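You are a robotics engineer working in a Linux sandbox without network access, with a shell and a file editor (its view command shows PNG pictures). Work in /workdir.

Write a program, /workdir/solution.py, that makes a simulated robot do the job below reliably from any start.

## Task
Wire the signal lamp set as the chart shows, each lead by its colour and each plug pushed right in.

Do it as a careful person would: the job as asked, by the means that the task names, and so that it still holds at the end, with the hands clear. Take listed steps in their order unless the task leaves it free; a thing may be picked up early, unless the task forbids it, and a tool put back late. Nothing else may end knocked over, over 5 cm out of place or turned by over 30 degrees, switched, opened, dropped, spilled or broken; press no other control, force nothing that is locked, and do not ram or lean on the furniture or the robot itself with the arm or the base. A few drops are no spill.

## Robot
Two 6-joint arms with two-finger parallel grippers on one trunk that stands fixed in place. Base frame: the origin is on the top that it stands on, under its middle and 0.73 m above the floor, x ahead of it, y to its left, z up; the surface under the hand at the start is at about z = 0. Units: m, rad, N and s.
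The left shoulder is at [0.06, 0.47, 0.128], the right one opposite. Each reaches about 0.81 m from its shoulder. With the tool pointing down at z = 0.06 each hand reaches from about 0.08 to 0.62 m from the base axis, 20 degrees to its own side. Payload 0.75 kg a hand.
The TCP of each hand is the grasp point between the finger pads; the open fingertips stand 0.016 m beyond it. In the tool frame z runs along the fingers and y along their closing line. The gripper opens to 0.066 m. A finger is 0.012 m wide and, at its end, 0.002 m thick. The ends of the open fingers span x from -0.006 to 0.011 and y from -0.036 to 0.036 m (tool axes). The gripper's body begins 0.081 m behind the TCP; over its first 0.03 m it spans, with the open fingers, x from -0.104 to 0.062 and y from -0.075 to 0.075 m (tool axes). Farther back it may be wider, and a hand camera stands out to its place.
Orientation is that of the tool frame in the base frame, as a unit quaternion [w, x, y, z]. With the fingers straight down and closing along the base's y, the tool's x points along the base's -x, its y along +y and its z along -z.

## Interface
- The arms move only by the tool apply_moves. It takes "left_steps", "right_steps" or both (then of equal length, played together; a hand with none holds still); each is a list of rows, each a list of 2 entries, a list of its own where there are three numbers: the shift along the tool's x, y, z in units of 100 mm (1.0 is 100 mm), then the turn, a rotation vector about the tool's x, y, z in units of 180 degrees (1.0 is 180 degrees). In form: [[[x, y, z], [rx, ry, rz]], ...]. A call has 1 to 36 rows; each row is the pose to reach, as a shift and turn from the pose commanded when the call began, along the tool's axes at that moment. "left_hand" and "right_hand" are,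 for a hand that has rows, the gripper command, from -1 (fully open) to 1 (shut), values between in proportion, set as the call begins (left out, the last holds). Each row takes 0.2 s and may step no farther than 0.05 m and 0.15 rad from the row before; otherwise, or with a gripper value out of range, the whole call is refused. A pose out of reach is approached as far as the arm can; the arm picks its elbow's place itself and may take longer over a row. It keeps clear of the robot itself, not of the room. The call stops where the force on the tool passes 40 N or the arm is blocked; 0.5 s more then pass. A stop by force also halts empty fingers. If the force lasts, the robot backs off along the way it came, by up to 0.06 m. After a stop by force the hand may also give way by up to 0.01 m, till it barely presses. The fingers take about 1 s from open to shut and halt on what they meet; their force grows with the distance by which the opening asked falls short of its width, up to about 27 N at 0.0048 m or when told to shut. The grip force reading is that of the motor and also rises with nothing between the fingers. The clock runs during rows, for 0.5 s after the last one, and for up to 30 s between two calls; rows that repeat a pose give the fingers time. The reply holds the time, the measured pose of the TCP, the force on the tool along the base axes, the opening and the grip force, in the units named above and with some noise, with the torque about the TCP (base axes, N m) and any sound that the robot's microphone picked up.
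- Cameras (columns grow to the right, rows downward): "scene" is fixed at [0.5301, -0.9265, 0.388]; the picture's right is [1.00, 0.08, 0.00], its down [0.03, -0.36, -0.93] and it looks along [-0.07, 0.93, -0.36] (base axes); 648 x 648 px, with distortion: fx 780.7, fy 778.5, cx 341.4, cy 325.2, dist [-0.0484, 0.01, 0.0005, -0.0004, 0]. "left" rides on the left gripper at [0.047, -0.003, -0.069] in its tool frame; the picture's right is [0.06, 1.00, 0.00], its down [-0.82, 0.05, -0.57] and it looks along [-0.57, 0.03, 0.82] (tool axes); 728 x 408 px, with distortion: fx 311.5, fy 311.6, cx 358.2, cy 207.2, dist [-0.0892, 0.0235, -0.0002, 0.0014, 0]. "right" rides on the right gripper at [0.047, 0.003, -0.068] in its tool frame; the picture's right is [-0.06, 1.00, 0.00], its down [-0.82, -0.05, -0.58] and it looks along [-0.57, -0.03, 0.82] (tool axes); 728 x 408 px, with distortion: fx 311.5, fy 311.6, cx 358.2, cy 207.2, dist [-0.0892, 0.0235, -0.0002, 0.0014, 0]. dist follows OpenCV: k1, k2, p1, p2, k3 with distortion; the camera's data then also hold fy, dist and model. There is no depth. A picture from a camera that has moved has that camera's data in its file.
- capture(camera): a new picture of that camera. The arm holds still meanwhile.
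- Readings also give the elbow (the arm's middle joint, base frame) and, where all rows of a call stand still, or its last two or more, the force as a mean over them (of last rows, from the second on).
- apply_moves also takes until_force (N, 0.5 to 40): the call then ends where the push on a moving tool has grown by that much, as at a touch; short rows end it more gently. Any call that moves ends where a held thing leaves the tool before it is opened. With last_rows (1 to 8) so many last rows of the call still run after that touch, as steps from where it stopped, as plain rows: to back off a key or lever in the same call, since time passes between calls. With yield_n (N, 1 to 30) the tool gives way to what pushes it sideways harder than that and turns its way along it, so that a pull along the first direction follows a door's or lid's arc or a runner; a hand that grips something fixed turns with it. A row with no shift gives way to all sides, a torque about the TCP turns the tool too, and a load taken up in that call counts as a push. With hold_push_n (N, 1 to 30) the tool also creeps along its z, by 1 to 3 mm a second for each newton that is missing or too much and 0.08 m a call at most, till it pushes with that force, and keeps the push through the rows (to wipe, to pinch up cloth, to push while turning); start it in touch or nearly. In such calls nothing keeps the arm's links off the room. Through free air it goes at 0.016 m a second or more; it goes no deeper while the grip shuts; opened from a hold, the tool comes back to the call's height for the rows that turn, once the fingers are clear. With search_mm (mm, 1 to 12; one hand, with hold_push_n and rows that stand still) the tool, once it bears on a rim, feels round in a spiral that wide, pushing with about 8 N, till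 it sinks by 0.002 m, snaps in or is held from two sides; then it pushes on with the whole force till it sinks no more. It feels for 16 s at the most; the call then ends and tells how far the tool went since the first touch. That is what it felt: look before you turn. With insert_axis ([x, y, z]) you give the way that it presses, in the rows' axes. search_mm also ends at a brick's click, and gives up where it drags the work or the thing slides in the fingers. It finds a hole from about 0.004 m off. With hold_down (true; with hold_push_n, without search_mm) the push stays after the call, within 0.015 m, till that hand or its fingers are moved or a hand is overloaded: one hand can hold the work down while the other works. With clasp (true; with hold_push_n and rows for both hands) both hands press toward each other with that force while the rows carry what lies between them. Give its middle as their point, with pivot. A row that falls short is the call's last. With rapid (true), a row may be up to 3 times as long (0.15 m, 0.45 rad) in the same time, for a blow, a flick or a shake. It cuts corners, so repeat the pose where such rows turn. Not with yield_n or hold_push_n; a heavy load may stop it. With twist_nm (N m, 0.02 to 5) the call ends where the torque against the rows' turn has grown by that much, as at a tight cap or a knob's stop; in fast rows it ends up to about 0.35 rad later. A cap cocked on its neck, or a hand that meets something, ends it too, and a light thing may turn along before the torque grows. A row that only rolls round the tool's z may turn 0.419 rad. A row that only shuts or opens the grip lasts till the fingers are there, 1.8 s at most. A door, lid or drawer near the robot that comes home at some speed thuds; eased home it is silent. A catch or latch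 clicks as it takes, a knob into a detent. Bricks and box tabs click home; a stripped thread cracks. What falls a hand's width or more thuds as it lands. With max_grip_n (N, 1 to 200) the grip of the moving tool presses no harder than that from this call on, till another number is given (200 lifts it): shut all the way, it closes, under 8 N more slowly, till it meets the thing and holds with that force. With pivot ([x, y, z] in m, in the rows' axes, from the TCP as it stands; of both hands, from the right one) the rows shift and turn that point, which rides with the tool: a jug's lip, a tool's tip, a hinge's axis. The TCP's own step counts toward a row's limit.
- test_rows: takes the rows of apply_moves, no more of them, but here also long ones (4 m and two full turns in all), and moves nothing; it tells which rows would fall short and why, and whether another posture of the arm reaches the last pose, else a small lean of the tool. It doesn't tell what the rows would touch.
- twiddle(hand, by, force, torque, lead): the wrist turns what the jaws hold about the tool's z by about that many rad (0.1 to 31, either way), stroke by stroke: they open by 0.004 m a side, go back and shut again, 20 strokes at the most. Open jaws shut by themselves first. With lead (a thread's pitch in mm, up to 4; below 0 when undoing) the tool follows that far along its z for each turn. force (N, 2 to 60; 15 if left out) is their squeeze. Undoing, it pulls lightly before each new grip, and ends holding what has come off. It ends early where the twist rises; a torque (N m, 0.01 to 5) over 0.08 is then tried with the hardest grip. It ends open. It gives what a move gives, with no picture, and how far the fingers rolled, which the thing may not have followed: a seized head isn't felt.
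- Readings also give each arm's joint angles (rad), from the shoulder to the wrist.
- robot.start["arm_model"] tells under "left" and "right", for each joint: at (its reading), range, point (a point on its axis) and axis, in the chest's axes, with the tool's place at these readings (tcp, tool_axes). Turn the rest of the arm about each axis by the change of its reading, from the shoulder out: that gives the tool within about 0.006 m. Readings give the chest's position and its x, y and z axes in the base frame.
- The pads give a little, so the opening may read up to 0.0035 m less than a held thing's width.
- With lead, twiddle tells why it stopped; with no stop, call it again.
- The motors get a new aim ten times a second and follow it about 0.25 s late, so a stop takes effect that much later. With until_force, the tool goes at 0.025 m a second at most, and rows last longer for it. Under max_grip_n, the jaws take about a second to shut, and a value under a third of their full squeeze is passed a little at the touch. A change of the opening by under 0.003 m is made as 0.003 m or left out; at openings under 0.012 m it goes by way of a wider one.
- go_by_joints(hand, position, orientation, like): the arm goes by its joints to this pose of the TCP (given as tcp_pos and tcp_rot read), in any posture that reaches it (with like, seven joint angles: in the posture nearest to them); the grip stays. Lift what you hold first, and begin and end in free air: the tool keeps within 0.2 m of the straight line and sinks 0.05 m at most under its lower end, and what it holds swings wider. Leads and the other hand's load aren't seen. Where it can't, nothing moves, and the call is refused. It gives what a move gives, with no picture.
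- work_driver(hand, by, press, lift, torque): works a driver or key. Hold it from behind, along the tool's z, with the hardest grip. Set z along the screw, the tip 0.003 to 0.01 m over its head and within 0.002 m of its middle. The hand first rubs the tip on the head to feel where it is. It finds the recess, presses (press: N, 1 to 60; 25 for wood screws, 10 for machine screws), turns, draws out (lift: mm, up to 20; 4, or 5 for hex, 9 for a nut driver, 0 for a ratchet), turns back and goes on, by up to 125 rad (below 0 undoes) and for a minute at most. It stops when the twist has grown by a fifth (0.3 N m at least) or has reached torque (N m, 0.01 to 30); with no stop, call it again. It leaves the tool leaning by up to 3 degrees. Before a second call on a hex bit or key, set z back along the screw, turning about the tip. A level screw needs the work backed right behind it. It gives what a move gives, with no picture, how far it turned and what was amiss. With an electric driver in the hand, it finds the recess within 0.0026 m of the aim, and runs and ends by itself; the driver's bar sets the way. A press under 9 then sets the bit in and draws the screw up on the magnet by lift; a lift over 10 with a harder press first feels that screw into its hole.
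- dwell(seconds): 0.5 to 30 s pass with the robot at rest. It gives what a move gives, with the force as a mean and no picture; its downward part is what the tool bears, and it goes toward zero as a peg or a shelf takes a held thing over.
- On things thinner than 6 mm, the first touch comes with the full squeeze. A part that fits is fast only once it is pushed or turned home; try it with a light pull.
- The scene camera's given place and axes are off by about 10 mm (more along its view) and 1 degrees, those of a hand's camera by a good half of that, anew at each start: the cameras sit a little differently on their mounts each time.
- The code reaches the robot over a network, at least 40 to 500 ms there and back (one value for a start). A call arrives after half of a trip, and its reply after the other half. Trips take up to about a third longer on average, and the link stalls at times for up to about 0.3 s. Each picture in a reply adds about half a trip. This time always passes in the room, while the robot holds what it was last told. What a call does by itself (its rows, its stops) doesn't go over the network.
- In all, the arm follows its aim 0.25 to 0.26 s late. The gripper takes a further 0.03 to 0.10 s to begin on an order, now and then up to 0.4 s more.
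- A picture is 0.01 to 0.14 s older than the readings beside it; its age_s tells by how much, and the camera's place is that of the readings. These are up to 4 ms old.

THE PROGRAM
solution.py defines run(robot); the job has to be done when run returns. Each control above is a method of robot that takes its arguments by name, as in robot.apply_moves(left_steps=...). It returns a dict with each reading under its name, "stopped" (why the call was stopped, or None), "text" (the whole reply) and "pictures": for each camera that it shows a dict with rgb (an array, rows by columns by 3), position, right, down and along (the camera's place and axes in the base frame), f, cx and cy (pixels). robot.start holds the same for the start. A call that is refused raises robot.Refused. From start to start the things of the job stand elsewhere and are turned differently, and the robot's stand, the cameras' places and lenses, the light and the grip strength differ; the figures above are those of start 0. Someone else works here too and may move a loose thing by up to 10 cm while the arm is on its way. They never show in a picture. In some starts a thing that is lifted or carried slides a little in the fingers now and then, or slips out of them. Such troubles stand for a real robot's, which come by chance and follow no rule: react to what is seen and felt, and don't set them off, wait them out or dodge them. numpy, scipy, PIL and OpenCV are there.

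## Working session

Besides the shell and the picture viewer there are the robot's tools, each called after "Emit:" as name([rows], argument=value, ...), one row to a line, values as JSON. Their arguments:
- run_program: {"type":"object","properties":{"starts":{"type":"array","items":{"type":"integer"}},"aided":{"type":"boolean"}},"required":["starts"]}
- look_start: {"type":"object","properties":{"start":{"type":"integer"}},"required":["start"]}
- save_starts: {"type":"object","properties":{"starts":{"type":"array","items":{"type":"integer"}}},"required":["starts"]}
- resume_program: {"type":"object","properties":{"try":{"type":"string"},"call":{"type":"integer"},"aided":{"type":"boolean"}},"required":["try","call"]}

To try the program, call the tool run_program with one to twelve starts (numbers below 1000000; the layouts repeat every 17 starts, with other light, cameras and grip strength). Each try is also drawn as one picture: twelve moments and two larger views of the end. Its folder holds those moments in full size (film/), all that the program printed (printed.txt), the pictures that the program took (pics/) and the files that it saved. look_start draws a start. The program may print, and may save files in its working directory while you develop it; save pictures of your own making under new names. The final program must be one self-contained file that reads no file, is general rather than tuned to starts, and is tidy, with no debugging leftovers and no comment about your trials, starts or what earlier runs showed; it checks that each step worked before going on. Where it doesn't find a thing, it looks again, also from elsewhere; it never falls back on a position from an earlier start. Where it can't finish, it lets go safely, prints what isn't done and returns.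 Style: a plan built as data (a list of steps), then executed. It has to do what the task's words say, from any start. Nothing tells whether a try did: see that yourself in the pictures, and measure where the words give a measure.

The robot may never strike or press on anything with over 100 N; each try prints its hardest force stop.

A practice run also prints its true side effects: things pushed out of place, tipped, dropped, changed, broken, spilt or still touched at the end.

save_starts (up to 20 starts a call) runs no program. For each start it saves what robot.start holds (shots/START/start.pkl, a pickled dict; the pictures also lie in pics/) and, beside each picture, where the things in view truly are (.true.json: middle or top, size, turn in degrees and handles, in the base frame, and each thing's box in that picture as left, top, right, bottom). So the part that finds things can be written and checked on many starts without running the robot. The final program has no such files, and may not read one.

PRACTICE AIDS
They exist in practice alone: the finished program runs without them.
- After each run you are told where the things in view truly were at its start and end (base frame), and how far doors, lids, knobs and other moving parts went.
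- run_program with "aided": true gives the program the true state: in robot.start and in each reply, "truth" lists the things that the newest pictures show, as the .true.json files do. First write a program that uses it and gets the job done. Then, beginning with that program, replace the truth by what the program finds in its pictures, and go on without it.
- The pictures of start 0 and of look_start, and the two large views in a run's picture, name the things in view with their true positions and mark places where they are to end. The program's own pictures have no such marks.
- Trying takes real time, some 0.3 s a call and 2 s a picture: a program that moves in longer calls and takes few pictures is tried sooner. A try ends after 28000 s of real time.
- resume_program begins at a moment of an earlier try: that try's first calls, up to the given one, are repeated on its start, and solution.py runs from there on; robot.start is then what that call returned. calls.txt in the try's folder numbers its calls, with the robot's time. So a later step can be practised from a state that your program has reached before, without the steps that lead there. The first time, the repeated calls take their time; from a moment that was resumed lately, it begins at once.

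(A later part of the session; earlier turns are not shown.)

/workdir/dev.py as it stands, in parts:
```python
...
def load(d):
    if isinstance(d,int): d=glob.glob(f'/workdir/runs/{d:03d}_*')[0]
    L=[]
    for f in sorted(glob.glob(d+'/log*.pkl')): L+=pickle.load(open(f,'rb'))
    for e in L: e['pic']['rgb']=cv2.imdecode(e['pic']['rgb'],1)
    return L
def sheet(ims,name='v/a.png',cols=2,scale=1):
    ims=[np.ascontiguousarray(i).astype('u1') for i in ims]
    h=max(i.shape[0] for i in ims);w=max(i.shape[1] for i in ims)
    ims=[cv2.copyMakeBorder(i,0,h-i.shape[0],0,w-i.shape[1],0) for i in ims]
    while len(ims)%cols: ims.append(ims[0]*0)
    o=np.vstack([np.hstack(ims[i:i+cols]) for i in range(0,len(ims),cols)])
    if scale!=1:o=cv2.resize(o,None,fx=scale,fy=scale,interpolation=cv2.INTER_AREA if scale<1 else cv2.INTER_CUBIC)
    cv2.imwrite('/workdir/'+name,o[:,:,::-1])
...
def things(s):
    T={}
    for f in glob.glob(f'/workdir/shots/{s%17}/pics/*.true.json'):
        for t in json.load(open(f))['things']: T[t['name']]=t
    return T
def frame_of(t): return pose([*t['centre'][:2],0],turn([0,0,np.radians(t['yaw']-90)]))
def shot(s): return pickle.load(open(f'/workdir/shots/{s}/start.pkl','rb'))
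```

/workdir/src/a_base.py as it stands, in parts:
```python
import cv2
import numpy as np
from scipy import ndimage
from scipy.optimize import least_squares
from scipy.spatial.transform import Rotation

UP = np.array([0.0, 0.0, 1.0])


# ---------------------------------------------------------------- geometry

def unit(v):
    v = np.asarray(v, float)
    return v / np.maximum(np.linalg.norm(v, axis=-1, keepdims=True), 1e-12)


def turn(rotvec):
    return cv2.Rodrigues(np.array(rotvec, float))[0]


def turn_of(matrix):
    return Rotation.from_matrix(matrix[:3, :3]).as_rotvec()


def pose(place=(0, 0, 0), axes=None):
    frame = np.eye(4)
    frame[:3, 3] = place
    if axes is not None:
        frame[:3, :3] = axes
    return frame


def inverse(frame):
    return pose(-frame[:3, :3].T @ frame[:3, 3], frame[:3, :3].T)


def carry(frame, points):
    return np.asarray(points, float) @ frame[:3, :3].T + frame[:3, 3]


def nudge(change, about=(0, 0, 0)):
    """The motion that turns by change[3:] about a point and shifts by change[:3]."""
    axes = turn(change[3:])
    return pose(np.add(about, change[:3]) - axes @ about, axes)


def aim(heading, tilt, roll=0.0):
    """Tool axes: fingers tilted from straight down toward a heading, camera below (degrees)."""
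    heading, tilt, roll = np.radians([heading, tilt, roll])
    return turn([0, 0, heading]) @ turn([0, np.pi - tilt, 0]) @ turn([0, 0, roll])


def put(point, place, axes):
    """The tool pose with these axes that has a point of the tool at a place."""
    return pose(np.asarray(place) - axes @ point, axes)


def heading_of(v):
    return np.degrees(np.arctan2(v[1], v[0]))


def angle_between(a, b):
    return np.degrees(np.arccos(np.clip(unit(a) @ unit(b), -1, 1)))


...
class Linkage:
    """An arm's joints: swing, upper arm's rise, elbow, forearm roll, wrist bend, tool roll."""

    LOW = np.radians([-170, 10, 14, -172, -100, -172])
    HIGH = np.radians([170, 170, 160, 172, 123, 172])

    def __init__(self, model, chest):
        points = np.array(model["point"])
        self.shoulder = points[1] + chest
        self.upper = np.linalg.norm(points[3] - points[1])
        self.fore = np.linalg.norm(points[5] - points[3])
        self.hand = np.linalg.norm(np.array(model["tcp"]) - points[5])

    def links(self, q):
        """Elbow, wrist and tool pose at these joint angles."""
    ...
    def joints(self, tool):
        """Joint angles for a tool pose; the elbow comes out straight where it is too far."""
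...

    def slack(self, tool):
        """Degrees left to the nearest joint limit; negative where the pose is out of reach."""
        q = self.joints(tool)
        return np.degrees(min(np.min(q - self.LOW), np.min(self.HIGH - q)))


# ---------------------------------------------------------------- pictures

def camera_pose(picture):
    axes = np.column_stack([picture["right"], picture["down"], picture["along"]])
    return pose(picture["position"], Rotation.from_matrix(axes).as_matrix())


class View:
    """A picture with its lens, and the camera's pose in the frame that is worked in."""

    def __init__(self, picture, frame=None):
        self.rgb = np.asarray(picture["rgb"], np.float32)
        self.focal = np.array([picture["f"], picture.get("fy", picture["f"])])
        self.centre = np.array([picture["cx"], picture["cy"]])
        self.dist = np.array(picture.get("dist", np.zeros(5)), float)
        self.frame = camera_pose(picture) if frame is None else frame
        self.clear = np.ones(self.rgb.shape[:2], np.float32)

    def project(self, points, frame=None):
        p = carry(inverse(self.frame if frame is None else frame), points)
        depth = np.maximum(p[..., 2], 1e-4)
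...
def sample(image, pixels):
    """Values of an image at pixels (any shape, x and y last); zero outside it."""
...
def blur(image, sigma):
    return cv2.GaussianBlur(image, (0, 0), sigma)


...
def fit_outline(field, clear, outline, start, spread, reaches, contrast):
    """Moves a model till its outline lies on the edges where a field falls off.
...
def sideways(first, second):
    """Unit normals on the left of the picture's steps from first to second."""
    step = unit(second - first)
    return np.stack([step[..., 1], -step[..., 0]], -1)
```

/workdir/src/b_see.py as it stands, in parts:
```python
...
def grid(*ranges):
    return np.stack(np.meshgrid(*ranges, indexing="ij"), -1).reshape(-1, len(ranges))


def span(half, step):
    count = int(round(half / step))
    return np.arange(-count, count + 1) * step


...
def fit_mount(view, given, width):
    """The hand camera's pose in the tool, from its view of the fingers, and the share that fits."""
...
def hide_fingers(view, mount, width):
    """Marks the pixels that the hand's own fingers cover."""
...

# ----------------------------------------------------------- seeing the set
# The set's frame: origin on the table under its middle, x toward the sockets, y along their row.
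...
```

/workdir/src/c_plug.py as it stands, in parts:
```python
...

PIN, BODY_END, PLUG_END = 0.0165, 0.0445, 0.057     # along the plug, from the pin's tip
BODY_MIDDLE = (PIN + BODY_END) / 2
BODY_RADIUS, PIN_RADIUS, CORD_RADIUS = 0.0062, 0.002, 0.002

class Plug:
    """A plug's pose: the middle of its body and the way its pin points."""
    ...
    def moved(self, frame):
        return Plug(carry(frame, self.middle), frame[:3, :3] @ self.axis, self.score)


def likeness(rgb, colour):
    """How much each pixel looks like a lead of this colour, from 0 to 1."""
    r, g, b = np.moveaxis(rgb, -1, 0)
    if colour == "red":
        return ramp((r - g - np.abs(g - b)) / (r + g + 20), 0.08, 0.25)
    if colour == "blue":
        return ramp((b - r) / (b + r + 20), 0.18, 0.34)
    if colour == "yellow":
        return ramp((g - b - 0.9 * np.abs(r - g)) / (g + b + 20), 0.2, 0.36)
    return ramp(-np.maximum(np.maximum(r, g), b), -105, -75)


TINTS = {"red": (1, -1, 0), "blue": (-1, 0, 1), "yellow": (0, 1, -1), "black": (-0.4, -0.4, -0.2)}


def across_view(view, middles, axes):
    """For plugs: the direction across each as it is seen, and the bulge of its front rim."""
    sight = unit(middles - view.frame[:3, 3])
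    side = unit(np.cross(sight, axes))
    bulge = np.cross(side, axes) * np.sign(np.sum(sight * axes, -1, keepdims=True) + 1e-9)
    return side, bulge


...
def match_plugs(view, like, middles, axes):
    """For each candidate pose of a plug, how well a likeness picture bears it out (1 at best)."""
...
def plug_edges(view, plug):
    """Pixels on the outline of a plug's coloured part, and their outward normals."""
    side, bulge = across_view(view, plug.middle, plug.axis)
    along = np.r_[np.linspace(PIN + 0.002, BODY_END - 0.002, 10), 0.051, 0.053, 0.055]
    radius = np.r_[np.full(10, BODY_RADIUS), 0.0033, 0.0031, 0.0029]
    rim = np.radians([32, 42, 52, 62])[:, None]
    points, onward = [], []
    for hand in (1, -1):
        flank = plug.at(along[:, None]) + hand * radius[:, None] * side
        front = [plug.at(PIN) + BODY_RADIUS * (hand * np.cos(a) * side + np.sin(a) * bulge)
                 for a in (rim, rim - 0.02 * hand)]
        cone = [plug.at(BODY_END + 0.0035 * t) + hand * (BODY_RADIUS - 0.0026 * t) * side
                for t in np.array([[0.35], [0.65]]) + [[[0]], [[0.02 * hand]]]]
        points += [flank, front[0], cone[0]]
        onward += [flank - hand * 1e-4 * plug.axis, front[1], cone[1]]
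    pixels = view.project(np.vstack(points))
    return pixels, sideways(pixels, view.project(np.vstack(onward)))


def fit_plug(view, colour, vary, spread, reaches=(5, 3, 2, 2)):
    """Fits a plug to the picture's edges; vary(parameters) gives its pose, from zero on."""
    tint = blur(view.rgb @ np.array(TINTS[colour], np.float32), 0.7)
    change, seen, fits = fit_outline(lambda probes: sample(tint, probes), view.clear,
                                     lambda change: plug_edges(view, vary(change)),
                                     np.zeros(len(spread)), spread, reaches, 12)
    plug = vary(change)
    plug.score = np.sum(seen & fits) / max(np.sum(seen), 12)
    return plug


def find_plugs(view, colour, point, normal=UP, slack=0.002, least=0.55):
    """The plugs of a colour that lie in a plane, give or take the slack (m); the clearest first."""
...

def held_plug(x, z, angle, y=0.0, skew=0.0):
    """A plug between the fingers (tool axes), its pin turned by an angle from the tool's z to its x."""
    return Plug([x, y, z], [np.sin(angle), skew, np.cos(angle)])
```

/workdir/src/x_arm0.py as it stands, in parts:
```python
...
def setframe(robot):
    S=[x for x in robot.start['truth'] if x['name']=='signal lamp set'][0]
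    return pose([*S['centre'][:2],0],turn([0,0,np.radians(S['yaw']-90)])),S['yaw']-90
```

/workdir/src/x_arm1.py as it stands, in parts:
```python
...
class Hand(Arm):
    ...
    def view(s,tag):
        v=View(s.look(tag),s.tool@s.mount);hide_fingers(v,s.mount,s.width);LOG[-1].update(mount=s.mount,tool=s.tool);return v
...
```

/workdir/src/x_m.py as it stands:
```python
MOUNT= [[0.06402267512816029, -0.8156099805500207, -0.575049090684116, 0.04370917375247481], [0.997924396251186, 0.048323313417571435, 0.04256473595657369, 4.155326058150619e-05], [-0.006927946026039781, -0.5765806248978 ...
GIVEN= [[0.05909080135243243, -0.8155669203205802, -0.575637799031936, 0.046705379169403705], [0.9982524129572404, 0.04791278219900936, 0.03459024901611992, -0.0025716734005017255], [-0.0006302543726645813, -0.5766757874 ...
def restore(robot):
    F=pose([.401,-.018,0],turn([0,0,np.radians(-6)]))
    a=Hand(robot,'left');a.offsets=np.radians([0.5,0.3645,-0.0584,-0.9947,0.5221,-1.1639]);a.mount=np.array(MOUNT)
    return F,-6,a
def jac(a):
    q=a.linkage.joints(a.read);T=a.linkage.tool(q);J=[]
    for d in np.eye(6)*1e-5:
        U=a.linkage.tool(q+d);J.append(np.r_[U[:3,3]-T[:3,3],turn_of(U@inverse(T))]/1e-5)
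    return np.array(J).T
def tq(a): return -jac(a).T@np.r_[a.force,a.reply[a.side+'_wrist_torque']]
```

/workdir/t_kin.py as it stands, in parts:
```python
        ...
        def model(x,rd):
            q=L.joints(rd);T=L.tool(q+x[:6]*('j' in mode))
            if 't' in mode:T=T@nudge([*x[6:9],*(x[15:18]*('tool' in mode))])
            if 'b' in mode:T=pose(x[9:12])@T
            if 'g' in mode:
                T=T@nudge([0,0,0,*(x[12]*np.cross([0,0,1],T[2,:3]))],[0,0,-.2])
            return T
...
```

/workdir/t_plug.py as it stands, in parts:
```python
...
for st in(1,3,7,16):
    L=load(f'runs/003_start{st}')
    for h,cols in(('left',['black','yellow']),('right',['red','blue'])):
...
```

View /workdir/v/a.png

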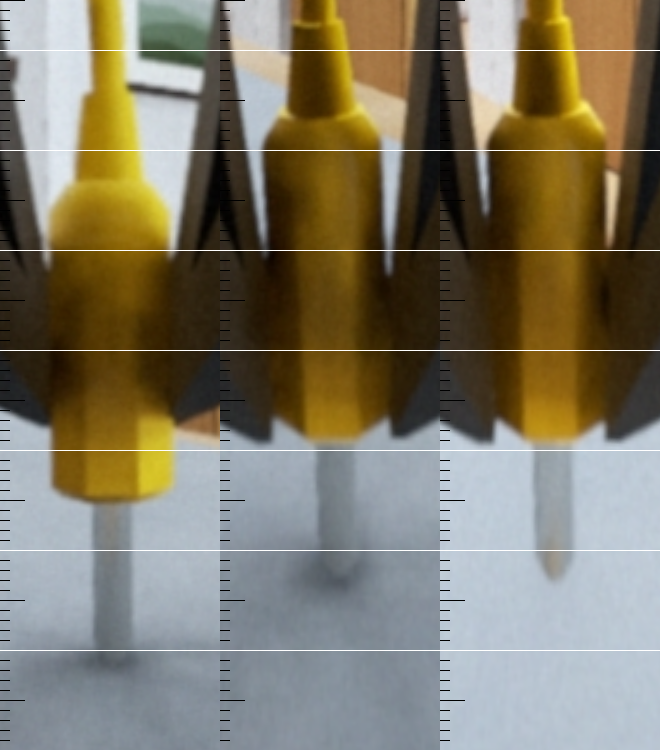

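```bash
cd /workdir; mkdir -p old; cp src/*.py old/; python - <<'E'
s=open('src/b_see.py').read()
s=s[:s.index("# ----------------------------------------------------------- seeing the set")]
s+='''# --------------------------------------------- seeing the set and the chart
# The set's frame: origin on the table under its middle, x toward the sockets, y along their row.
# The chart's frame: origin at the middle of its foot, x out of its front.

BOARD_Z = 0.009
BOARD_MIDDLE, BOARD_HALF = np.array([0.085, 0.0]), np.array([0.185, 0.44])
SET_Z, SET_HALF = 0.039, np.array([0.08, 0.2])
LABELS = np.array([[0.022, 0.098 * k] for k in (-1.5, -0.5, 0.5, 1.5)])
LABEL_HALF = np.array([0.0145, 0.0435])
SOCKETS = np.array([[0.05, y + side * 0.024, SET_Z] for y in LABELS[:, 1] for side in (-1, 1)])
RING = 0.0085

SHEET = pose(axes=turn([0, np.radians(62), 0]))       # the chart's print; x runs down it
SHEET_HALF = np.array([0.15, 0.21])
PANELS = np.array([[-0.2265, 0.1 * k] for k in (-1.5, -0.5, 0.5, 1.5)])
PANEL_HALF = np.array([0.0375, 0.046])
DOTS = np.array([[-0.2025, 0.05 * (k - 3.5), 0.0] for k in range(8)])


def outside(points, middles, half):
    """How far points lie outside the nearest of some rectangles; negative within."""
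    return np.max(np.abs(points[..., None, :2] - middles) - half, axis=-1).min(axis=-1)


def rectangle_edges(middles, half, counts, tint):
    for middle in middles:
        corners = middle + half * [[1, 1], [1, -1], [-1, -1], [-1, 1], [1, 1]]
        for first, second, count in zip(corners, corners[1:], counts * 2):
            for share in np.linspace(0.08, 0.92, count):
                yield first + share * (second - first), first + (share + 0.01) * (second - first), tint


def ring_edges(middles, radius, tint):
    for middle in middles:
        for a in np.linspace(0, 2 * np.pi, 16, endpoint=False):
            yield *(middle + radius * np.array([np.cos(b), np.sin(b)]) for b in (a, a - 0.02)), tint


class Face:
    """A flat print: points that are tan or not, and edges at which a tint falls off."""

    def __init__(self, plane, points, depth_in_tan, edges):
        def lift(flat):
            return carry(plane, np.pad(flat, ((0, 0), (0, 1))))

        clear = np.abs(depth_in_tan) > 0.001
        self.points, self.tan = lift(points[clear]), depth_in_tan[clear] > 0
        edge, onward, self.tints = map(np.array, zip(*edges))
        self.edge, self.onward = lift(edge), lift(onward)


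def set_face():
    points = grid(np.arange(-0.002, 0.095, 0.0058), span(0.215, 0.0082))
    ring = np.linalg.norm(points[:, None] - SOCKETS[:, :2], axis=2).min(axis=1) - RING
    wood = np.min([outside(points, LABELS, LABEL_HALF), ring, -outside(points, [[0, 0]], SET_HALF)], axis=0)
    return Face(pose([0, 0, SET_Z]), points, wood,
                [*rectangle_edges(LABELS, LABEL_HALF, (14, 6), (0, 0, 1)),
                 *ring_edges(SOCKETS[:, :2], RING, (0, -1.3, 0.4))])


def chart_face():
    points = grid(np.arange(-0.29, -0.12, 0.012), span(0.205, 0.0102))
    return Face(SHEET, points, -outside(points, PANELS, PANEL_HALF),
                rectangle_edges(PANELS, PANEL_HALF, (10, 8), (0, 0, -1)))


SET_FACE, CHART_FACE = set_face(), chart_face()


def match_face(view, face, frames):
    """For each candidate pose of a face, how well the picture bears out where it is tan."""
    soft = blur(view.rgb, 1.0)
    tan = np.clip((soft[..., 1] - soft[..., 2]) / (soft[..., 1] + soft[..., 2] + 30), -0.05, 0.2)
    image = np.dstack([tan, view.clear])
    scores = []
    for part in np.array_split(frames, -(-len(frames) // 200)):
        placed = face.points @ part[:, :3, :3].transpose(0, 2, 1) + part[:, None, :3, 3]
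        value, weight = np.moveaxis(sample(image, view.project(placed)), -1, 0)
        total = weight.sum(axis=1, keepdims=True) + 1e-6
        a = value - (value * weight).sum(axis=1, keepdims=True) / total
        b = face.tan - (face.tan * weight).sum(axis=1, keepdims=True) / total
        spread = np.sqrt((weight * a * a).sum(axis=1) * (weight * b * b).sum(axis=1))
        scores.append((weight * a * b).sum(axis=1) / (spread + 2.0))
    return np.concatenate(scores)


def slid(frame, *ranges):
    """A frame shifted on the table and turned about its own upright, in all combinations."""
    return np.array([nudge([x, y, 0, 0, 0, a], frame[:3, 3]) @ frame for x, y, a in grid(*ranges)])


Sighting = namedtuple("Sighting", "frame pivot hits misses")


def fit_face(view, face, frame, reach):
    """Fits a face to the picture's edges, from a guess that is good to about the reach (m)."""
    edge = carry(frame, face.edge)
    shown = sample(view.clear, view.project(edge)) > 0.5
    if shown.sum() < 25:
        return None
    distance = np.linalg.norm(edge - view.frame[:3, 3], axis=1)
    pivot = np.average(edge, axis=0, weights=shown / distance ** 2)
    away = np.linalg.norm(pivot - view.frame[:3, 3])

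    def outline(change):
        placed = nudge(change, pivot) @ frame
        pixels = view.project(carry(placed, face.edge))
        return pixels, sideways(pixels, view.project(carry(placed, face.onward)))

    soft = blur(view.rgb, 0.7)
    widest = np.clip(reach * view.focal[0] / away, 4, 10)
    change, seen, fits = fit_outline(
        lambda probes: np.einsum("npc,nc->np", sample(soft, probes), face.tints), view.clear, outline,
        np.zeros(6), [reach] * 3 + [4 * reach] * 3, (*np.geomspace(widest, 1.5, 6), 1.5), 18)
    near = seen & (distance < 1.6 * away)
    return Sighting(nudge(change, pivot) @ frame, pivot, np.sum(near & fits), np.sum(near & ~fits))


def find_face(view, face, frames, tries=4):
    """The best fit of a face that begins at one of these poses, or None where none is good."""
    scores = match_face(view, face, frames)
    found = []
    while len(found) < tries and scores.max() > 0.15:
        frame = frames[scores.argmax()]
        scores[np.linalg.norm(frames[:, :3, 3] - frame[:3, 3], axis=1) < 0.02] = 0
        finer = slid(frame, span(0.006, 0.003), span(0.006, 0.003), span(0.02, 0.02))
        found.append(fit_face(view, face, finer[match_face(view, face, finer).argmax()], 0.01))
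    return best_sighting(found)


def best_sighting(sightings):
    good = [s for s in sightings if s and s.hits >= max(25, 1.2 * s.misses)]
    return max(good, key=lambda s: s.hits - 0.7 * s.misses, default=None)


def read_dots(view, chart):
    """The colour of each socket's dot on the chart; None where it is hidden or unclear."""
    angles = np.linspace(0, 2 * np.pi, 8, endpoint=False)
    disc = 0.003 * np.column_stack([np.cos(angles), np.sin(angles), 0 * angles])
    beside = np.array([[0, 0.015, 0], [0, -0.015, 0], [0.023, 0.013, 0], [0.023, -0.013, 0]])
    colours = []
    for dot in DOTS:
        pixels = view.project(carry(chart @ SHEET, dot + np.vstack([disc, beside])))
        rgb = sample(view.rgb, pixels) + 1
        ink, panel, paper = np.median(rgb[:8], axis=0), rgb[8:10], rgb[10:]
        r, g, b = ink / paper.mean(axis=0)
        fits = {"red": r - g > 0.25, "yellow": min(r, g) - b > 0.42, "blue": b - r > 0.25,
                "black": max(r, g, b) < 0.5 and np.ptp([r, g, b]) < 0.15}
        plain = (sample(view.clear, pixels).min() > 0.9 and paper.min() > 60
                 and np.all(np.abs(panel[:, 0] / paper[:, 0] - 0.92) < 0.2))
        names = [name for name, fit in fits.items() if fit and plain]
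        colours.append(names[0] if len(names) == 1 else None)
    return colours
'''
open('src/b_see.py','w').write(s)
s=open('src/a_base.py').read()
s=s.replace("import cv2\n","from collections import namedtuple\n\nimport cv2\n").replace("from scipy.optimize import least_squares\n","")
open('src/a_base.py','w').write(s)
E
cat > t_face.py <<'E'
from dev import *
import time
for s in range(0,17,2):
    v=View(shot(s)['pictures']['scene']);T=things(s);t=time.time()
    a=find_face(v,SET_FACE,slid(pose([.43,0,0]),span(.12,.01),span(.2,.0125),span(.35,.07)));t=time.time()-t
    c=find_face(v,CHART_FACE,slid(pose([.27,0,0]),span(.12,.015),span(.26,.015),span(.35,.07)))
    f=lambda a,F:a and ((inverse(F)@a.frame)[:3,3].round(3),a.hits,a.misses)
    print(s,round(t,1),f(a,frame_of(T['signal lamp set'])),f(c,frame_of(T['wiring chart'])@pose([.0965,0,0])),c and [x and x[:3] for x in read_dots(v,c.frame)])
for st in(1,3,7,16):
    L=load(f'runs/003_start{st}');F=frame_of(things(st)['signal lamp set'])
    for h in('left','right'):
        E=[e for e in L if e['cam']==h];o=[]
        M,q=fit_mount(View(E[0]['pic']),E[0]['given'],E[0]['width'])
        for e in E[3:]:
            rd=camera_pose(e['pic'])@inverse(e['given'])
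            v=View(e['pic'],rd@M);hide_fingers(v,M,e['width'])
            a=find_face(v,SET_FACE,slid(F,span(.03,.006),span(.03,.006),span(.07,.035)))
            o.append('-' if a is None else '%d/%d(%.0f)'%(a.hits,a.misses,1e3*np.linalg.norm(carry(a.frame@inverse(F),a.pivot)-a.pivot)))
        print(st,h,*o)
E
python t_face.py | sed 's/np.int64//g; s/array//g'
```

```text
0 0.8 (([-0.009,  0.061,  0.006]), (286), (2)) (([-0.043,  0.087, -0.001]), (75), (60)) [None, None, None, 'red', 'yel', None, None, None]
2 0.8 (([ 0.   ,  0.023, -0.004]), (287), (1)) None None
4 0.8 (([-0.005, -0.021,  0.006]), (286), (2)) (([-0.028, -0.047, -0.002]), (106), (20)) ['blu', 'bla', 'bla', 'red', 'yel', 'blu', 'red', None]
6 0.8 (([ 0.017,  0.05 , -0.01 ]), (283), (5)) (([ 0.054,  0.084, -0.002]), (131), (13)) [None, 'bla', 'bla', 'red', 'yel', 'blu', 'red', 'yel']
8 0.8 (([-0.011,  0.01 ,  0.   ]), (286), (2)) (([ 0.011, -0.021,  0.007]), (93), (51)) ['blu', 'bla', 'bla', None, None, None, 'red', 'yel']
10 0.8 (([ 0.013,  0.038, -0.007]), (288), (0)) (([0.036, 0.163, 0.007]), (99), (19)) [None, None, 'yel', 'blu', 'red', 'yel', None, None]
12 0.9 (([ 0.007, -0.008, -0.001]), (288), (0)) None None
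14 0.8 (([ 0.006, -0.005,  0.003]), (288), (0)) None None
16 0.9 (([-0.002,  0.007, -0.003]), (288), (0)) None None
1 left 127/0(5) 193/0(4) 206/0(7) 75/0(4) 101/1(3) 114/0(5) 77/0(4) 72/3(4) 70/4(3) 165/2(10) 45/0(5)
1 right 92/5(14) 125/7(10) 199/5(11) 50/7(3) 71/9(5) 118/12(7) 50/15(3) 48/14(3) 49/14(3) 139/16(16) 73/23(15) 25/0(14)
3 left 137/0(8) 190/0(7) 201/0(5) 81/0(3) 132/4(6) 117/0(3) 84/0(3) 71/3(4) 77/0(4) 163/2(6) 39/0(9) 44/0(8)
3 right 93/5(4) 88/8(4) 66/5(3) 86/11(4) 75/12(4) 82/10(4) 145/13(4) 132/1(5)
7 left 135/1(4) 157/4(3) 212/2(4) 72/0(3) 115/5(1) 120/3(2) 63/6(2) 62/4(2) 63/9(2) 164/0(4) 34/0(6) 43/0(4)
7 right 155/14(7) 107/13(5) 109/8(7) 111/15(8) - 67/53(44) 154/16(10) 128/2(7)
16 left 131/0(6) 196/0(5) 209/0(6) 83/0(4) 109/5(6) 116/0(6) 89/1(5) 82/1(5) 80/1(4) 166/1(6) 44/0(8) 47/0(5)
16 right 145/7(6) 196/8(3) 195/7(6) 73/6(3) 133/12(4) 113/13(5) 71/18(3) 71/12(3) 71/14(3) 108/57(16) 33/0(6) 48/0(6)
```

```bash
cd /workdir; cat >> dev.py <<'E'
def dots(v,pts,im=None,col=(0,255,0)):
    im=v.rgb.clip(0,255).astype('u1') if im is None else im
    for p in v.project(pts):cv2.circle(im,tuple(p.clip(-9,999).round().astype(int)),0,col,-1)
    return im
E
python - <<'E'
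from dev import *
ims=[]
for st,ks in((7,(4,5)),(16,(9,6))):
    L=load(f'runs/003_start{st}');F=frame_of(things(st)['signal lamp set'])
    E=[e for e in L if e['cam']=='right']
    M,q=fit_mount(View(E[0]['pic']),E[0]['given'],E[0]['width'])
    for k in ks:
        e=E[3+k];rd=camera_pose(e['pic'])@inverse(e['given'])
        v=View(e['pic'],rd@M);hide_fingers(v,M,e['width'])
        a=find_face(v,SET_FACE,slid(F,span(.03,.006),span(.03,.006),span(.07,.035)))
        ims.append(dots(v,carry(a.frame if a else F,SET_FACE.edge))[:300])
sheet(ims)
E
```

```text
(no output)
```

View /workdir/v/a.png

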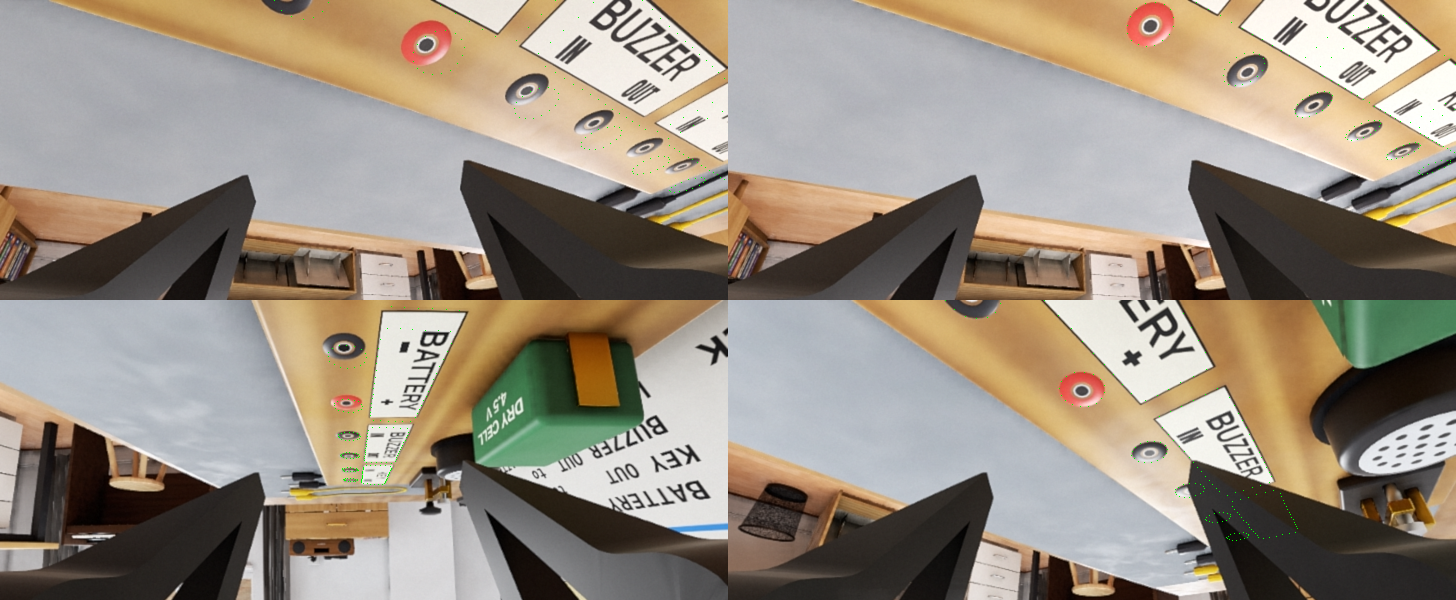

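```bash
cd /workdir; python - <<'E'
s=open('src/b_see.py').read().replace("(0, -1.3, 0.4)","(0.5, -1.7, 0.5)");open('src/b_see.py','w').write(s)
s=open('src/a_base.py').read()
a=s.index("    def slack(");b=s.index("# ---------------------------------------------------------------- pictures")
s=s[:a]+'''    def slack(self, tool):
        """Degrees left to the nearest joint limit; negative where the pose is out of reach."""
        q = self.joints(tool)
        return np.degrees(min(np.min(q - self.LOW), np.min(self.HIGH - q)))

    def torques(self, q, force):
        """The joint torques with which the fingertips exert a force."""
        tip = carry(self.tool(q), PAD)
        return np.array([(carry(self.tool(q + step), PAD) - tip) @ force for step in np.eye(6) * 1e-5]) / 1e-5

    def drawn_in(self, tool):
        """The pose, shifted level toward the shoulder as far as it lies beyond an easy reach."""
        reach = tool[:3, 3] - self.hand * tool[:3, 2] - self.shoulder
        level = np.sqrt((0.985 * (self.upper + self.fore)) ** 2 - reach[2] ** 2)
        return pose(reach * [1, 1, 0] * min(level / np.hypot(*reach[:2]) - 1, 0)) @ tool

    def between(self, first, last, share):
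        """A pose on the way by the joints, no lower than the straight way would be."""
        q = (1 - share) * self.joints(first) + share * self.joints(last)
        tool = self.tool(q)
        sag = (1 - share) * first[2, 3] + share * last[2, 3] - tool[2, 3]
        q[1] += max(sag, 0) / np.hypot(*(tool[:3, 3] - self.shoulder)[:2])
        return self.tool(q)


'''+s[b:]
s=s.replace("LOW = np.radians([-170, 10, 14, -172, -100, -172])","LOW = np.radians([-170, 5, 16, -170, 16, -170])").replace("HIGH = np.radians([170, 170, 160, 172, 123, 172])","HIGH = np.radians([170, 170, 160, 170, 120, 170])")
s=s.replace("UP = np.array([0.0, 0.0, 1.0])\n",'''UP = np.array([0.0, 0.0, 1.0])
PAD = np.array([0.0025, 0.0, 0.011])        # where the fingertips hold a thing (tool axes)


class Trouble(Exception):
    """A step did not work out."""
''')
open('src/a_base.py','w').write(s)

s=open('src/c_plug.py').read()
s=s.replace("0.0165, 0.0445, 0.057","0.0175, 0.0445, 0.057").replace("BODY_RADIUS, PIN_RADIUS, CORD_RADIUS = 0.0062, 0.002, 0.002","BODY_RADIUS = 0.0061")
s=s.replace('''self.axis, self.score)
''','''self.axis, self.score)

    def from_tip(self, point):
        return BODY_MIDDLE - (point - self.middle) @ self.axis

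    def frame(self, across):
        x = unit(np.cross(across, self.axis))
        return pose(self.middle, np.column_stack([x, np.cross(self.axis, x), self.axis]))

    @property
    def angle(self):
        """Of a plug in tool axes: the degrees from the fingers' line to the pin, toward the camera."""
        return np.degrees(np.arctan2(self.axis[0], self.axis[2]))


def gripped(from_tip, angle, deeper=0.0):
    """A plug in tool axes, held so far from its tip and at that angle to the fingers."""
    axis = turn([0, np.radians(angle), 0]) @ UP
    return Plug(PAD + (from_tip - BODY_MIDDLE) * axis + deeper * np.cross([0, 1, 0], axis), axis)


def holding(plug, across, held):
    """The tool pose that holds a plug in this way, the fingers closing along a given line."""
    return plug.frame(across) @ inverse(held.frame([0, 1, 0]))
''')
s=s.replace("    side, bulge = across_view(view, plug.middle, plug.axis)\n","    side, bulge = across_view(view, plug.at(PIN), plug.axis)\n")
s=s.replace('''def fit_plug(view, colour, vary, spread, reaches=(5, 3, 2, 2)):
    """Fits a plug to the picture's edges; vary(parameters) gives its pose, from zero on."""
    tint = blur(view.rgb @ np.array(TINTS[colour], np.float32), 0.7)
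''','''def fit_plug(view, colour, vary, spread, reaches=(5, 3, 2, 2)):
    """Fits a plug to the picture's edges; vary(parameters) gives its pose, from zero on."""
    tint = blur(view.rgb @ np.array(TINTS[colour], np.float32), 0.7)
''')
s=s.replace('"yellow": (0, 1, -1)','"yellow": (0, 0.6, -1.2)').replace('"red": (1, -1, 0)','"red": (0.8, -1.2, 0)')
s=s[:s.index("def held_plug")]+'''def find_held(view, colour, expected):
    """The plug between the fingers, seen in tool axes; it may have slid or turned since it was."""
    place = expected.from_tip(PAD)
    slips = grid(span(0.014, 0.001), span(0.004, 0.002), span(0.5, 0.125), span(0.001, 0.001))
    deeper, y = unit(np.cross([0, 1, 0], expected.axis)), np.array([0.0, 1.0, 0.0])

    def slipped(slip, skew=0.0):
        axis = unit(turn(slip[2] * y) @ expected.axis + skew * y)
        middle = expected.at(place) + (place - BODY_MIDDLE + slip[0]) * axis
        return Plug(middle + slip[1] * deeper + slip[3] * y, axis)

    plugs = [slipped(slip) for slip in slips]
    scores = match_plugs(view, likeness(blur(view.rgb, 0.8), colour),
                         np.array([plug.middle for plug in plugs]), np.array([plug.axis for plug in plugs]))
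    slip = slips[np.argmax(scores - np.abs(slips) @ [3, 12, 0.3, 5])]
    return fit_plug(view, colour, lambda change: slipped(slip + change[:4], change[4]),
                    [0.002, 0.0005, 0.02, 0.001, 0.01], (7, 4, 3, 2))


def hide_plug(view, plug):
    """Marks the pixels that a plug's body covers."""
    points = carry(plug.frame([0.6, 0.64, 0.48]), grid([-0.007, 0.007], [-0.007, 0.007], [-0.026, 0.015]))
    if carry(inverse(view.frame), points)[:, 2].min() > 0.02:
        cv2.fillConvexPoly(view.clear, cv2.convexHull(np.round(view.project(points)).astype(np.int32)), 0)
'''
open('src/c_plug.py','w').write(s)
E
cat > src/d_hand.py <<'E'


# ---------------------------------------------------------------- the hands

OPEN = 0.066
FRICTION = np.radians([0.25, 0.6, 0.45, 0.3, 0.4, 0.45])    # how far each joint trails its command
STIFFNESS = np.array([80, 220, 240, 35, 75, 15])            # of each joint, N m per rad


class Hand:
    """One arm. Poses given to it are true ones; it allows for joint offsets and friction."""

    def __init__(self, robot, side):
        self.robot, self.side, self.sign = robot, side, 1 if side == "left" else -1
        self.model = robot.start["arm_model"][side]
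        self.linkage = Linkage(self.model, np.array(robot.start["chest position"]))
        self.offsets = np.zeros(6)      # true joint angles less the read ones
        self.lead = np.zeros(6)         # commanded joint angles less the read ones
        self.held = None                # the plug in the fingers, in tool axes
        self.note(robot.start)
        self.given = self.mount = inverse(self.read) @ camera_pose(self.capture())
        self.mounts = []

    def capture(self):
        return self.robot.capture(camera=self.side)["pictures"][self.side]

    def note(self, reply):
        axes = np.eye(3)
        for axis, angle, at in zip(self.model["axis"], reply[f"{self.side}_joint angles"], self.model["at"]):
            axes = axes @ turn(np.multiply(axis, angle - at))
        axes = Rotation.from_matrix(axes @ np.transpose(self.model["tool_axes"])).as_matrix()
        self.read = pose(reply[f"{self.side}_tcp_pos"], axes)
        self.width = reply[f"{self.side}_grip_width"]
        self.force = np.array(reply[f"{self.side}_ft_force"])
        self.text = reply["text"]

    def shifted(self, tool, offsets):
        q = self.linkage.joints(tool)
        return self.linkage.tool(q + offsets) @ inverse(self.linkage.tool(q)) @ tool

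    @property
    def tool(self):
        return self.shifted(self.read, self.offsets)

    @property
    def command(self):
        return self.shifted(self.read, self.lead)

    def slack(self, tool):
        return min(self.linkage.slack(tool), self.linkage.slack(self.shifted(tool, -self.offsets)))

    def look(self, learn_mount=False):
        view = View(self.capture())
        if learn_mount:
            mount, share = fit_mount(view, self.given, self.width)
            if share > 0.75:
                self.mounts.append(mount)
                axes = Rotation.from_matrix([mount[:3, :3] for mount in self.mounts]).mean().as_matrix()
                self.mount = pose(np.mean(self.mounts, axis=0)[:3, 3], axes)
        view.frame = self.tool @ self.mount
        hide_fingers(view, self.mount, self.width)
        return view

    def play(self, commands, width=None, touching=False, **options):
        """Sends commanded poses as rows. Where the hand is touching, its whole lead is remembered."""
        if width is not None:
            options[f"{self.side}_hand"] = float(1 - 2 * width / OPEN)
        poses = [self.command]
        for command in commands:
            before = poses[-1]
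            step = inverse(before) @ command
            change = np.r_[step[:3, 3], turn_of(step)]
            count = int(max(np.linalg.norm(change[:3]) / 0.045, np.linalg.norm(change[3:]) / 0.14)) + 1
            poses += [before @ nudge(change * (k + 1) / count) for k in range(count)]
        for i in range(0, len(poses) - 1, 30):
            steps = [inverse(poses[i]) @ command for command in poses[i + 1:i + 31]]
            rows = [[(step[:3, 3] * 10).tolist(), (turn_of(step) / np.pi).tolist()] for step in steps]
            reply = self.robot.apply_moves(**{f"{self.side}_steps": rows}, **options)
            self.note(reply)
            self.lead = self.linkage.joints(poses[i] @ steps[-1]) - self.linkage.joints(self.read)
            if not touching:
                self.lead = np.clip(self.lead, -FRICTION, FRICTION)
            cut_short = reply["stopped"] or "out of reach" in self.text
            if cut_short:
                self.lead = np.zeros(6)
            if self.held and self.width < 0.0085:
                self.held = None
                raise Trouble("the plug slipped from the fingers")
            if cut_short and "search_mm" not in options:
                raise Trouble(f"the {self.side} hand was stopped: {reply['stopped'] or 'out of reach'}")

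    def follow(self, way, **options):
        """Goes through poses as they are read, each joint's command leading it by its friction."""
        now, lead, commands = self.linkage.joints(self.read), self.lead, []
        for tool in way:
            q = self.linkage.joints(tool)
            lead = np.clip(lead + 8 * (q - now), -FRICTION, FRICTION)
            commands.append(self.shifted(tool, lead))
            now = q
        self.play(commands, **options)

    def line(self, first, last, step):
        """Poses along a way: straight where it is short, else as the joints turn evenly."""
        whole, turning = inverse(first) @ last, np.abs(self.linkage.joints(last) - self.linkage.joints(first))
        change = np.r_[whole[:3, 3], turn_of(whole)]
        count = int(max(np.linalg.norm(change[:3]) / step, np.linalg.norm(change[3:]) / 0.09,
                        turning.max() / 0.1)) + 1
        return [first @ nudge(change * k / count) if turning.max() < 0.6
                else self.linkage.between(first, last, k / count) for k in range(1, count)] + [last]

    def move(self, *tools, step=0.025, **options):
        stops = [self.read] + [self.shifted(tool, -self.offsets) for tool in tools]
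        self.follow([tool for leg in zip(stops, stops[1:]) for tool in self.line(*leg, step)], **options)

    def raised(self, tool, height):
        """The pose with the fingertips at least that high, drawn in as the reach asks."""
        rise = height - carry(tool, PAD)[2]
        return self.linkage.drawn_in(pose(rise * UP) @ tool) if rise > 0 else tool

    def travel(self, tool, **options):
        """Goes up, across and down."""
        height = 0.15 if self.width < 0.015 else 0.18
        self.move(self.raised(self.tool, height), self.raised(tool, height), tool, **options)

    def settle(self, tool, point=PAD, within=0.0015, tries=4):
        for _ in range(tries):
            if np.linalg.norm(carry(tool, point) - carry(self.tool, point)) < within:
                break
            self.move(tool, step=0.012)

    def grip(self, width, force=200):
        self.play([self.command], width, max_grip_n=force)

    def press(self, forces):
        """Bears on what the fingertips touch with these forces, one a row; a zero force lets up."""
        q = self.linkage.joints(self.read)
        self.play([self.shifted(self.read, self.linkage.torques(q, force) / STIFFNESS) for force in forces],
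                  touching=True)

    def bear_down(self, force, commands, **options):
        self.play(commands, hold_push_n=force, insert_axis=(-self.command[2, :3]).tolist(), **options)
E
cat > src/e_bench.py <<'E'


# ------------------------------------------------------- what is known so far

def gripper_hull(width):
    """Points on the gripper's outside (tool axes), the fingertips first."""
    half = width / 2
    corners = np.array([[-0.0016, half + 0.001, 0.016], [0.0084, half + 0.001, 0.016],
                        [-0.006, half + 0.007, 0.004], [0.011, half + 0.007, 0.004],
                        [-0.011, half + 0.014, -0.01], [0.014, half + 0.014, -0.01],
                        [-0.018, half + 0.024, -0.03], [0.018, half + 0.024, -0.03],
                        [-0.022, half + 0.036, -0.055], [0.022, half + 0.036, -0.055],
                        *grid([-0.035, 0.0, 0.035], [0.0, 0.025, 0.05, 0.075], [-0.081, -0.11]),
                        *grid([0.04, 0.062], [0.0, 0.02], [-0.066, -0.095]),
                        *grid([-0.07, -0.104], [0.0, 0.022], [-0.094, -0.12]),
                        *grid([-0.035, 0.035], [0.035], [-0.15, -0.2, -0.23])])
    return np.stack([corners, corners * [1, -1, 1]], axis=1).reshape(-1, 3)


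# Lamp, battery, buzzer and key, and the set's base: middle (x, y), half size (x, y) and top.
BLOCKS = np.array([[-0.035, -0.147, 0.025, 0.025, 0.089], [-0.035, -0.049, 0.025, 0.04, 0.078],
                   [-0.035, 0.049, 0.027, 0.027, 0.07], [-0.035, 0.147, 0.035, 0.045, 0.078],
                   [0.0, 0.0, *SET_HALF, SET_Z]])


class Bench:
    """Where the set and the chart stand and how the arms' readings are off, kept up by each look."""

    def __init__(self, hands):
        self.hands = hands
        self.state = np.zeros(15)       # the set's x, y and turn; each arm's joint offsets
        self.doubt = np.diag(np.r_[0.3, 0.3, 0.5, np.tile(np.radians([0.6, 0.6, 0.8, 2, 2, 2]), 2)] ** 2)
        self.set = self.chart = None
        self.filled = {}                # socket: colour

    def socket(self, index):
        return carry(self.set, SOCKETS[index])

    def seated(self, index, gap=-PIN):
        """A plug upright over a socket, its tip a gap above it."""
        return Plug(self.socket(index) + (BODY_MIDDLE + gap) * UP, -UP)

    def loosen(self, by):
        """Allows for the set having slid by about so much."""
        self.doubt[:3, :3] += np.diag(np.array([by, by, 5 * by]) ** 2)

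    def learn(self, hand, view, sighting):
        """A Kalman update from the set as one hand's camera saw it."""
        own = 3 + 6 * self.hands.index(hand) + np.arange(6)
        seen = hand.mount @ inverse(view.frame) @ sighting.frame
        pivot = carry(inverse(sighting.frame), sighting.pivot)

        def error(state):
            off = inverse(nudge([*state[:2], 0, 0, 0, state[2]])) @ hand.shifted(hand.read, state[own]) @ seen
            return np.r_[carry(off, pivot) - pivot, turn_of(off)]

        if self.set is None:
            self.state[:3] = *sighting.frame[:2, 3], np.radians(heading_of(sighting.frame[:3, 0]))
        now = error(self.state)
        slopes = np.column_stack([error(self.state + step) - now for step in np.eye(15) * 1e-5]) / 1e-5
        self.doubt[own, own] += np.radians([0.04, 0.06, 0.08, 0.1, 0.15, 0.1]) ** 2
        away = np.linalg.norm(sighting.pivot - view.frame[:3, 3])
        noise = np.diag(np.repeat([0.003 * away, 0.008 + 0.3 / sighting.hits], 3) ** 2)
        if now @ np.linalg.solve(slopes @ self.doubt @ slopes.T + noise, now) > 40:
            self.loosen(np.linalg.norm(now[:2]) + abs(now[5]) / 5)
        gain = self.doubt @ slopes.T @ np.linalg.inv(slopes @ self.doubt @ slopes.T + noise)
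        self.state -= gain @ now
        self.doubt -= gain @ slopes @ self.doubt
        self.set = nudge([*self.state[:2], 0, 0, 0, self.state[2]])
        for arm, offsets in zip(self.hands, self.state[3:].reshape(2, 6)):
            arm.offsets = offsets.copy()
        view.frame = hand.tool @ hand.mount

    def observe(self, hand, view, widely=False):
        """Looks for the set in a hand's view and learns from it. Tells whether it was there."""
        for index in self.filled:
            hide_plug(view, self.seated(index))
        if hand.held:
            hide_plug(view, hand.held.moved(hand.tool))
        if widely:
            frames = slid(pose([0.43, 0, 0]), span(0.16, 0.01), span(0.25, 0.0125), span(0.49, 0.07))
            sighting = find_face(view, SET_FACE, frames, tries=6)
            if sighting and sighting.hits < max(100, 3 * sighting.misses):
                sighting = None
        else:
            sighting = best_sighting([fit_face(view, SET_FACE, self.set, 0.004)])
            if not sighting or sighting.hits < 4 * sighting.misses:
                frames = slid(self.set, span(0.005, 0.005), span(0.005, 0.005), [0])
                around = slid(self.set, span(0.024, 0.006), span(0.024, 0.006), span(0.07, 0.035))
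                sighting = best_sighting([fit_face(view, SET_FACE, frame, 0.006) for frame in frames]
                                         + [sighting, find_face(view, SET_FACE, around)])
        if sighting:
            self.learn(hand, view, sighting)
        return sighting is not None

    def clearance(self, hand, tool, width, socket=None):
        """The least gap from a hand in this pose to the set, its plugs, the board and the chart."""
        hull = carry(tool, gripper_hull(width))
        points = carry(inverse(self.set), hull)
        plugs = [[*SOCKETS[index, :2], 0.006, 0.006, SET_Z + 0.045] for index in self.filled if index != socket]
        blocks = np.array([*BLOCKS, *plugs])
        beyond = np.dstack([np.abs(points[:, None, :2] - blocks[:, :2]) - blocks[:, 2:4],
                            points[:, None, 2] - blocks[:, 4]])
        gaps = [np.min(np.linalg.norm(np.maximum(beyond, 0), axis=2) + np.minimum(beyond.max(axis=2), 0)),
                points[12:, 2].min() - BOARD_Z]
        if self.chart is not None:
            elbow, wrist, _ = hand.linkage.links(hand.linkage.joints(tool))
            arm = np.vstack([np.linspace(hand.linkage.shoulder, elbow, 10), np.linspace(elbow, wrist, 10)])
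            for part, thickness in ((hull, 0.01), (arm, 0.035)):
                on_sheet = carry(inverse(self.chart @ SHEET), part) + [SHEET_HALF[0], 0, 0]
                beyond = np.maximum(np.abs(on_sheet) - [*SHEET_HALF, 0], 0)
                gaps.append(np.linalg.norm(beyond, axis=1).min() - thickness)
        return min(gaps)

    def strain(self, hand, tool, width, socket=None):
        """A cost for a pose that is near the arm's limits or near things; infinite if it can't be."""
        slack = hand.slack(tool)
        gap = self.clearance(hand, tool, width, socket) if slack > 0 else 0
        if gap <= 0:
            return np.inf
        return 0.15 * max(10 - slack, 0) ** 2 + 0.15 * max(16 - 1000 * gap, 0) ** 2
E
cat > src/f_job.py <<'E'


# ------------------------------------------------------------------ the job

COLOURS = ("red", "black", "yellow", "blue")
FRONT, REAR = 0.020, 0.039      # where a plug is held to pass it on, and to plug it in
UPRIGHT = 30                    # the fingers' angle to a plug that is ready to go in
ASIDE = 0.032                   # the opening round a plug
CORD = 0.36


def cheapest(options):
    """Of (cost, choice) pairs, the choice with the least finite cost, else None."""
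    cost, choice = min(options, key=lambda option: option[0], default=(np.inf, None))
    return choice if np.isfinite(cost) else None


def across(heading):
    """The closing line of a hand that leans toward a heading with its camera below."""
    return aim(heading, 0)[:, 1]


class Job:
    def __init__(self, robot):
        self.robot = robot
        self.hands = [Hand(robot, "left"), Hand(robot, "right")]
        self.bench = Bench(self.hands)
        self.wiring = None                                  # each socket's colour
        self.lying = {colour: [] for colour in COLOURS}     # loose plugs, as last seen

    def other(self, hand):
        return self.hands[1 - self.hands.index(hand)]

    def holder(self):
        return next((hand for hand in self.hands if hand.held), None)

    def scene(self):
        return View(self.robot.capture(camera="scene")["pictures"]["scene"])

    def park(self, hand):
        rest = pose([0.42, 0.42 * hand.sign, 0.22], aim(0, 10))
        if np.linalg.norm(hand.tool[:3, 3] - rest[:3, 3]) > 0.04:
            hand.travel(rest)

    # --- looking round

    def viewpoint(self, hand, point, distance):
        """A pose from which the hand's camera sees a point beside its fingertips, or None."""
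        options = []
        toward = heading_of(point - hand.linkage.shoulder)
        sight = hand.mount[:3, 3] + distance * unit([-0.25, 0, 1])
        for heading, tilt in grid([0, toward], np.arange(-10, 41, 5)):
            tool = put(sight, point, aim(heading, tilt))
            options.append((abs(tilt) + 0.1 * abs(heading) + self.bench.strain(hand, tool, OPEN), tool))
        return cheapest(options)

    def find_set(self):
        for hand in self.hands:
            self.park(hand)
        for hand in self.hands:
            for x, y, tilt in ((0.39, 0.16, 8), (0.44, 0.14, 18), (0.36, 0.2, -2), (0.42, 0.05, 22)):
                hand.move(hand.linkage.drawn_in(pose([x, y * hand.sign, 0.24], aim(-10 * hand.sign, tilt))),
                          width=OPEN)
                if self.bench.observe(hand, hand.look(learn_mount=True), widely=True):
                    break
            else:
                raise Trouble(f"the {hand.side} hand's camera does not find the set")
            for y, z, heading, tilt in ((0.2, 0.15, 85, 10), (0.13, 0.12, 50, 28)):
                place = carry(self.bench.set, [0.06, y * hand.sign, z])
                hand.travel(hand.linkage.drawn_in(pose(place, aim(-heading * hand.sign, tilt))))
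                self.bench.observe(hand, hand.look(learn_mount=True))
            self.park(hand)

    def chart_views(self):
        yield self.scene()
        for x, y, heading in ((0.07, 0.14, 150), (0.06, 0.25, 135), (0.04, 0.06, 160)):
            for hand in self.hands:
                place = [self.bench.set[0, 3] + x, y * hand.sign, 0.22]
                hand.move(hand.linkage.drawn_in(pose(place, aim(-heading * hand.sign, 55))))
                yield hand.look()
                self.park(hand)

    def read_chart(self):
        behind = self.bench.set @ pose([-0.16, 0, 0])
        frames = slid(behind, span(0.12, 0.015), span(0.27, 0.015), span(0.35, 0.07))
        for number, view in enumerate(self.chart_views()):
            sighting = find_face(view, CHART_FACE, frames, tries=6)
            dots = read_dots(view, sighting.frame) if sighting else []
            if all(dots.count(colour) == 2 for colour in COLOURS):
                self.wiring, self.bench.chart = dots, sighting.frame
                if number == 0 and self.align(view):
                    self.bench.chart = view.frame @ inverse(view.given) @ sighting.frame
                return
        raise Trouble("the chart could not be read")

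    def align(self, view):
        """Puts the scene camera's pose right by its view of the set."""
        frames = slid(self.bench.set, span(0.08, 0.01), span(0.125, 0.0125), span(0.07, 0.07))
        sighting = find_face(view, SET_FACE, frames)
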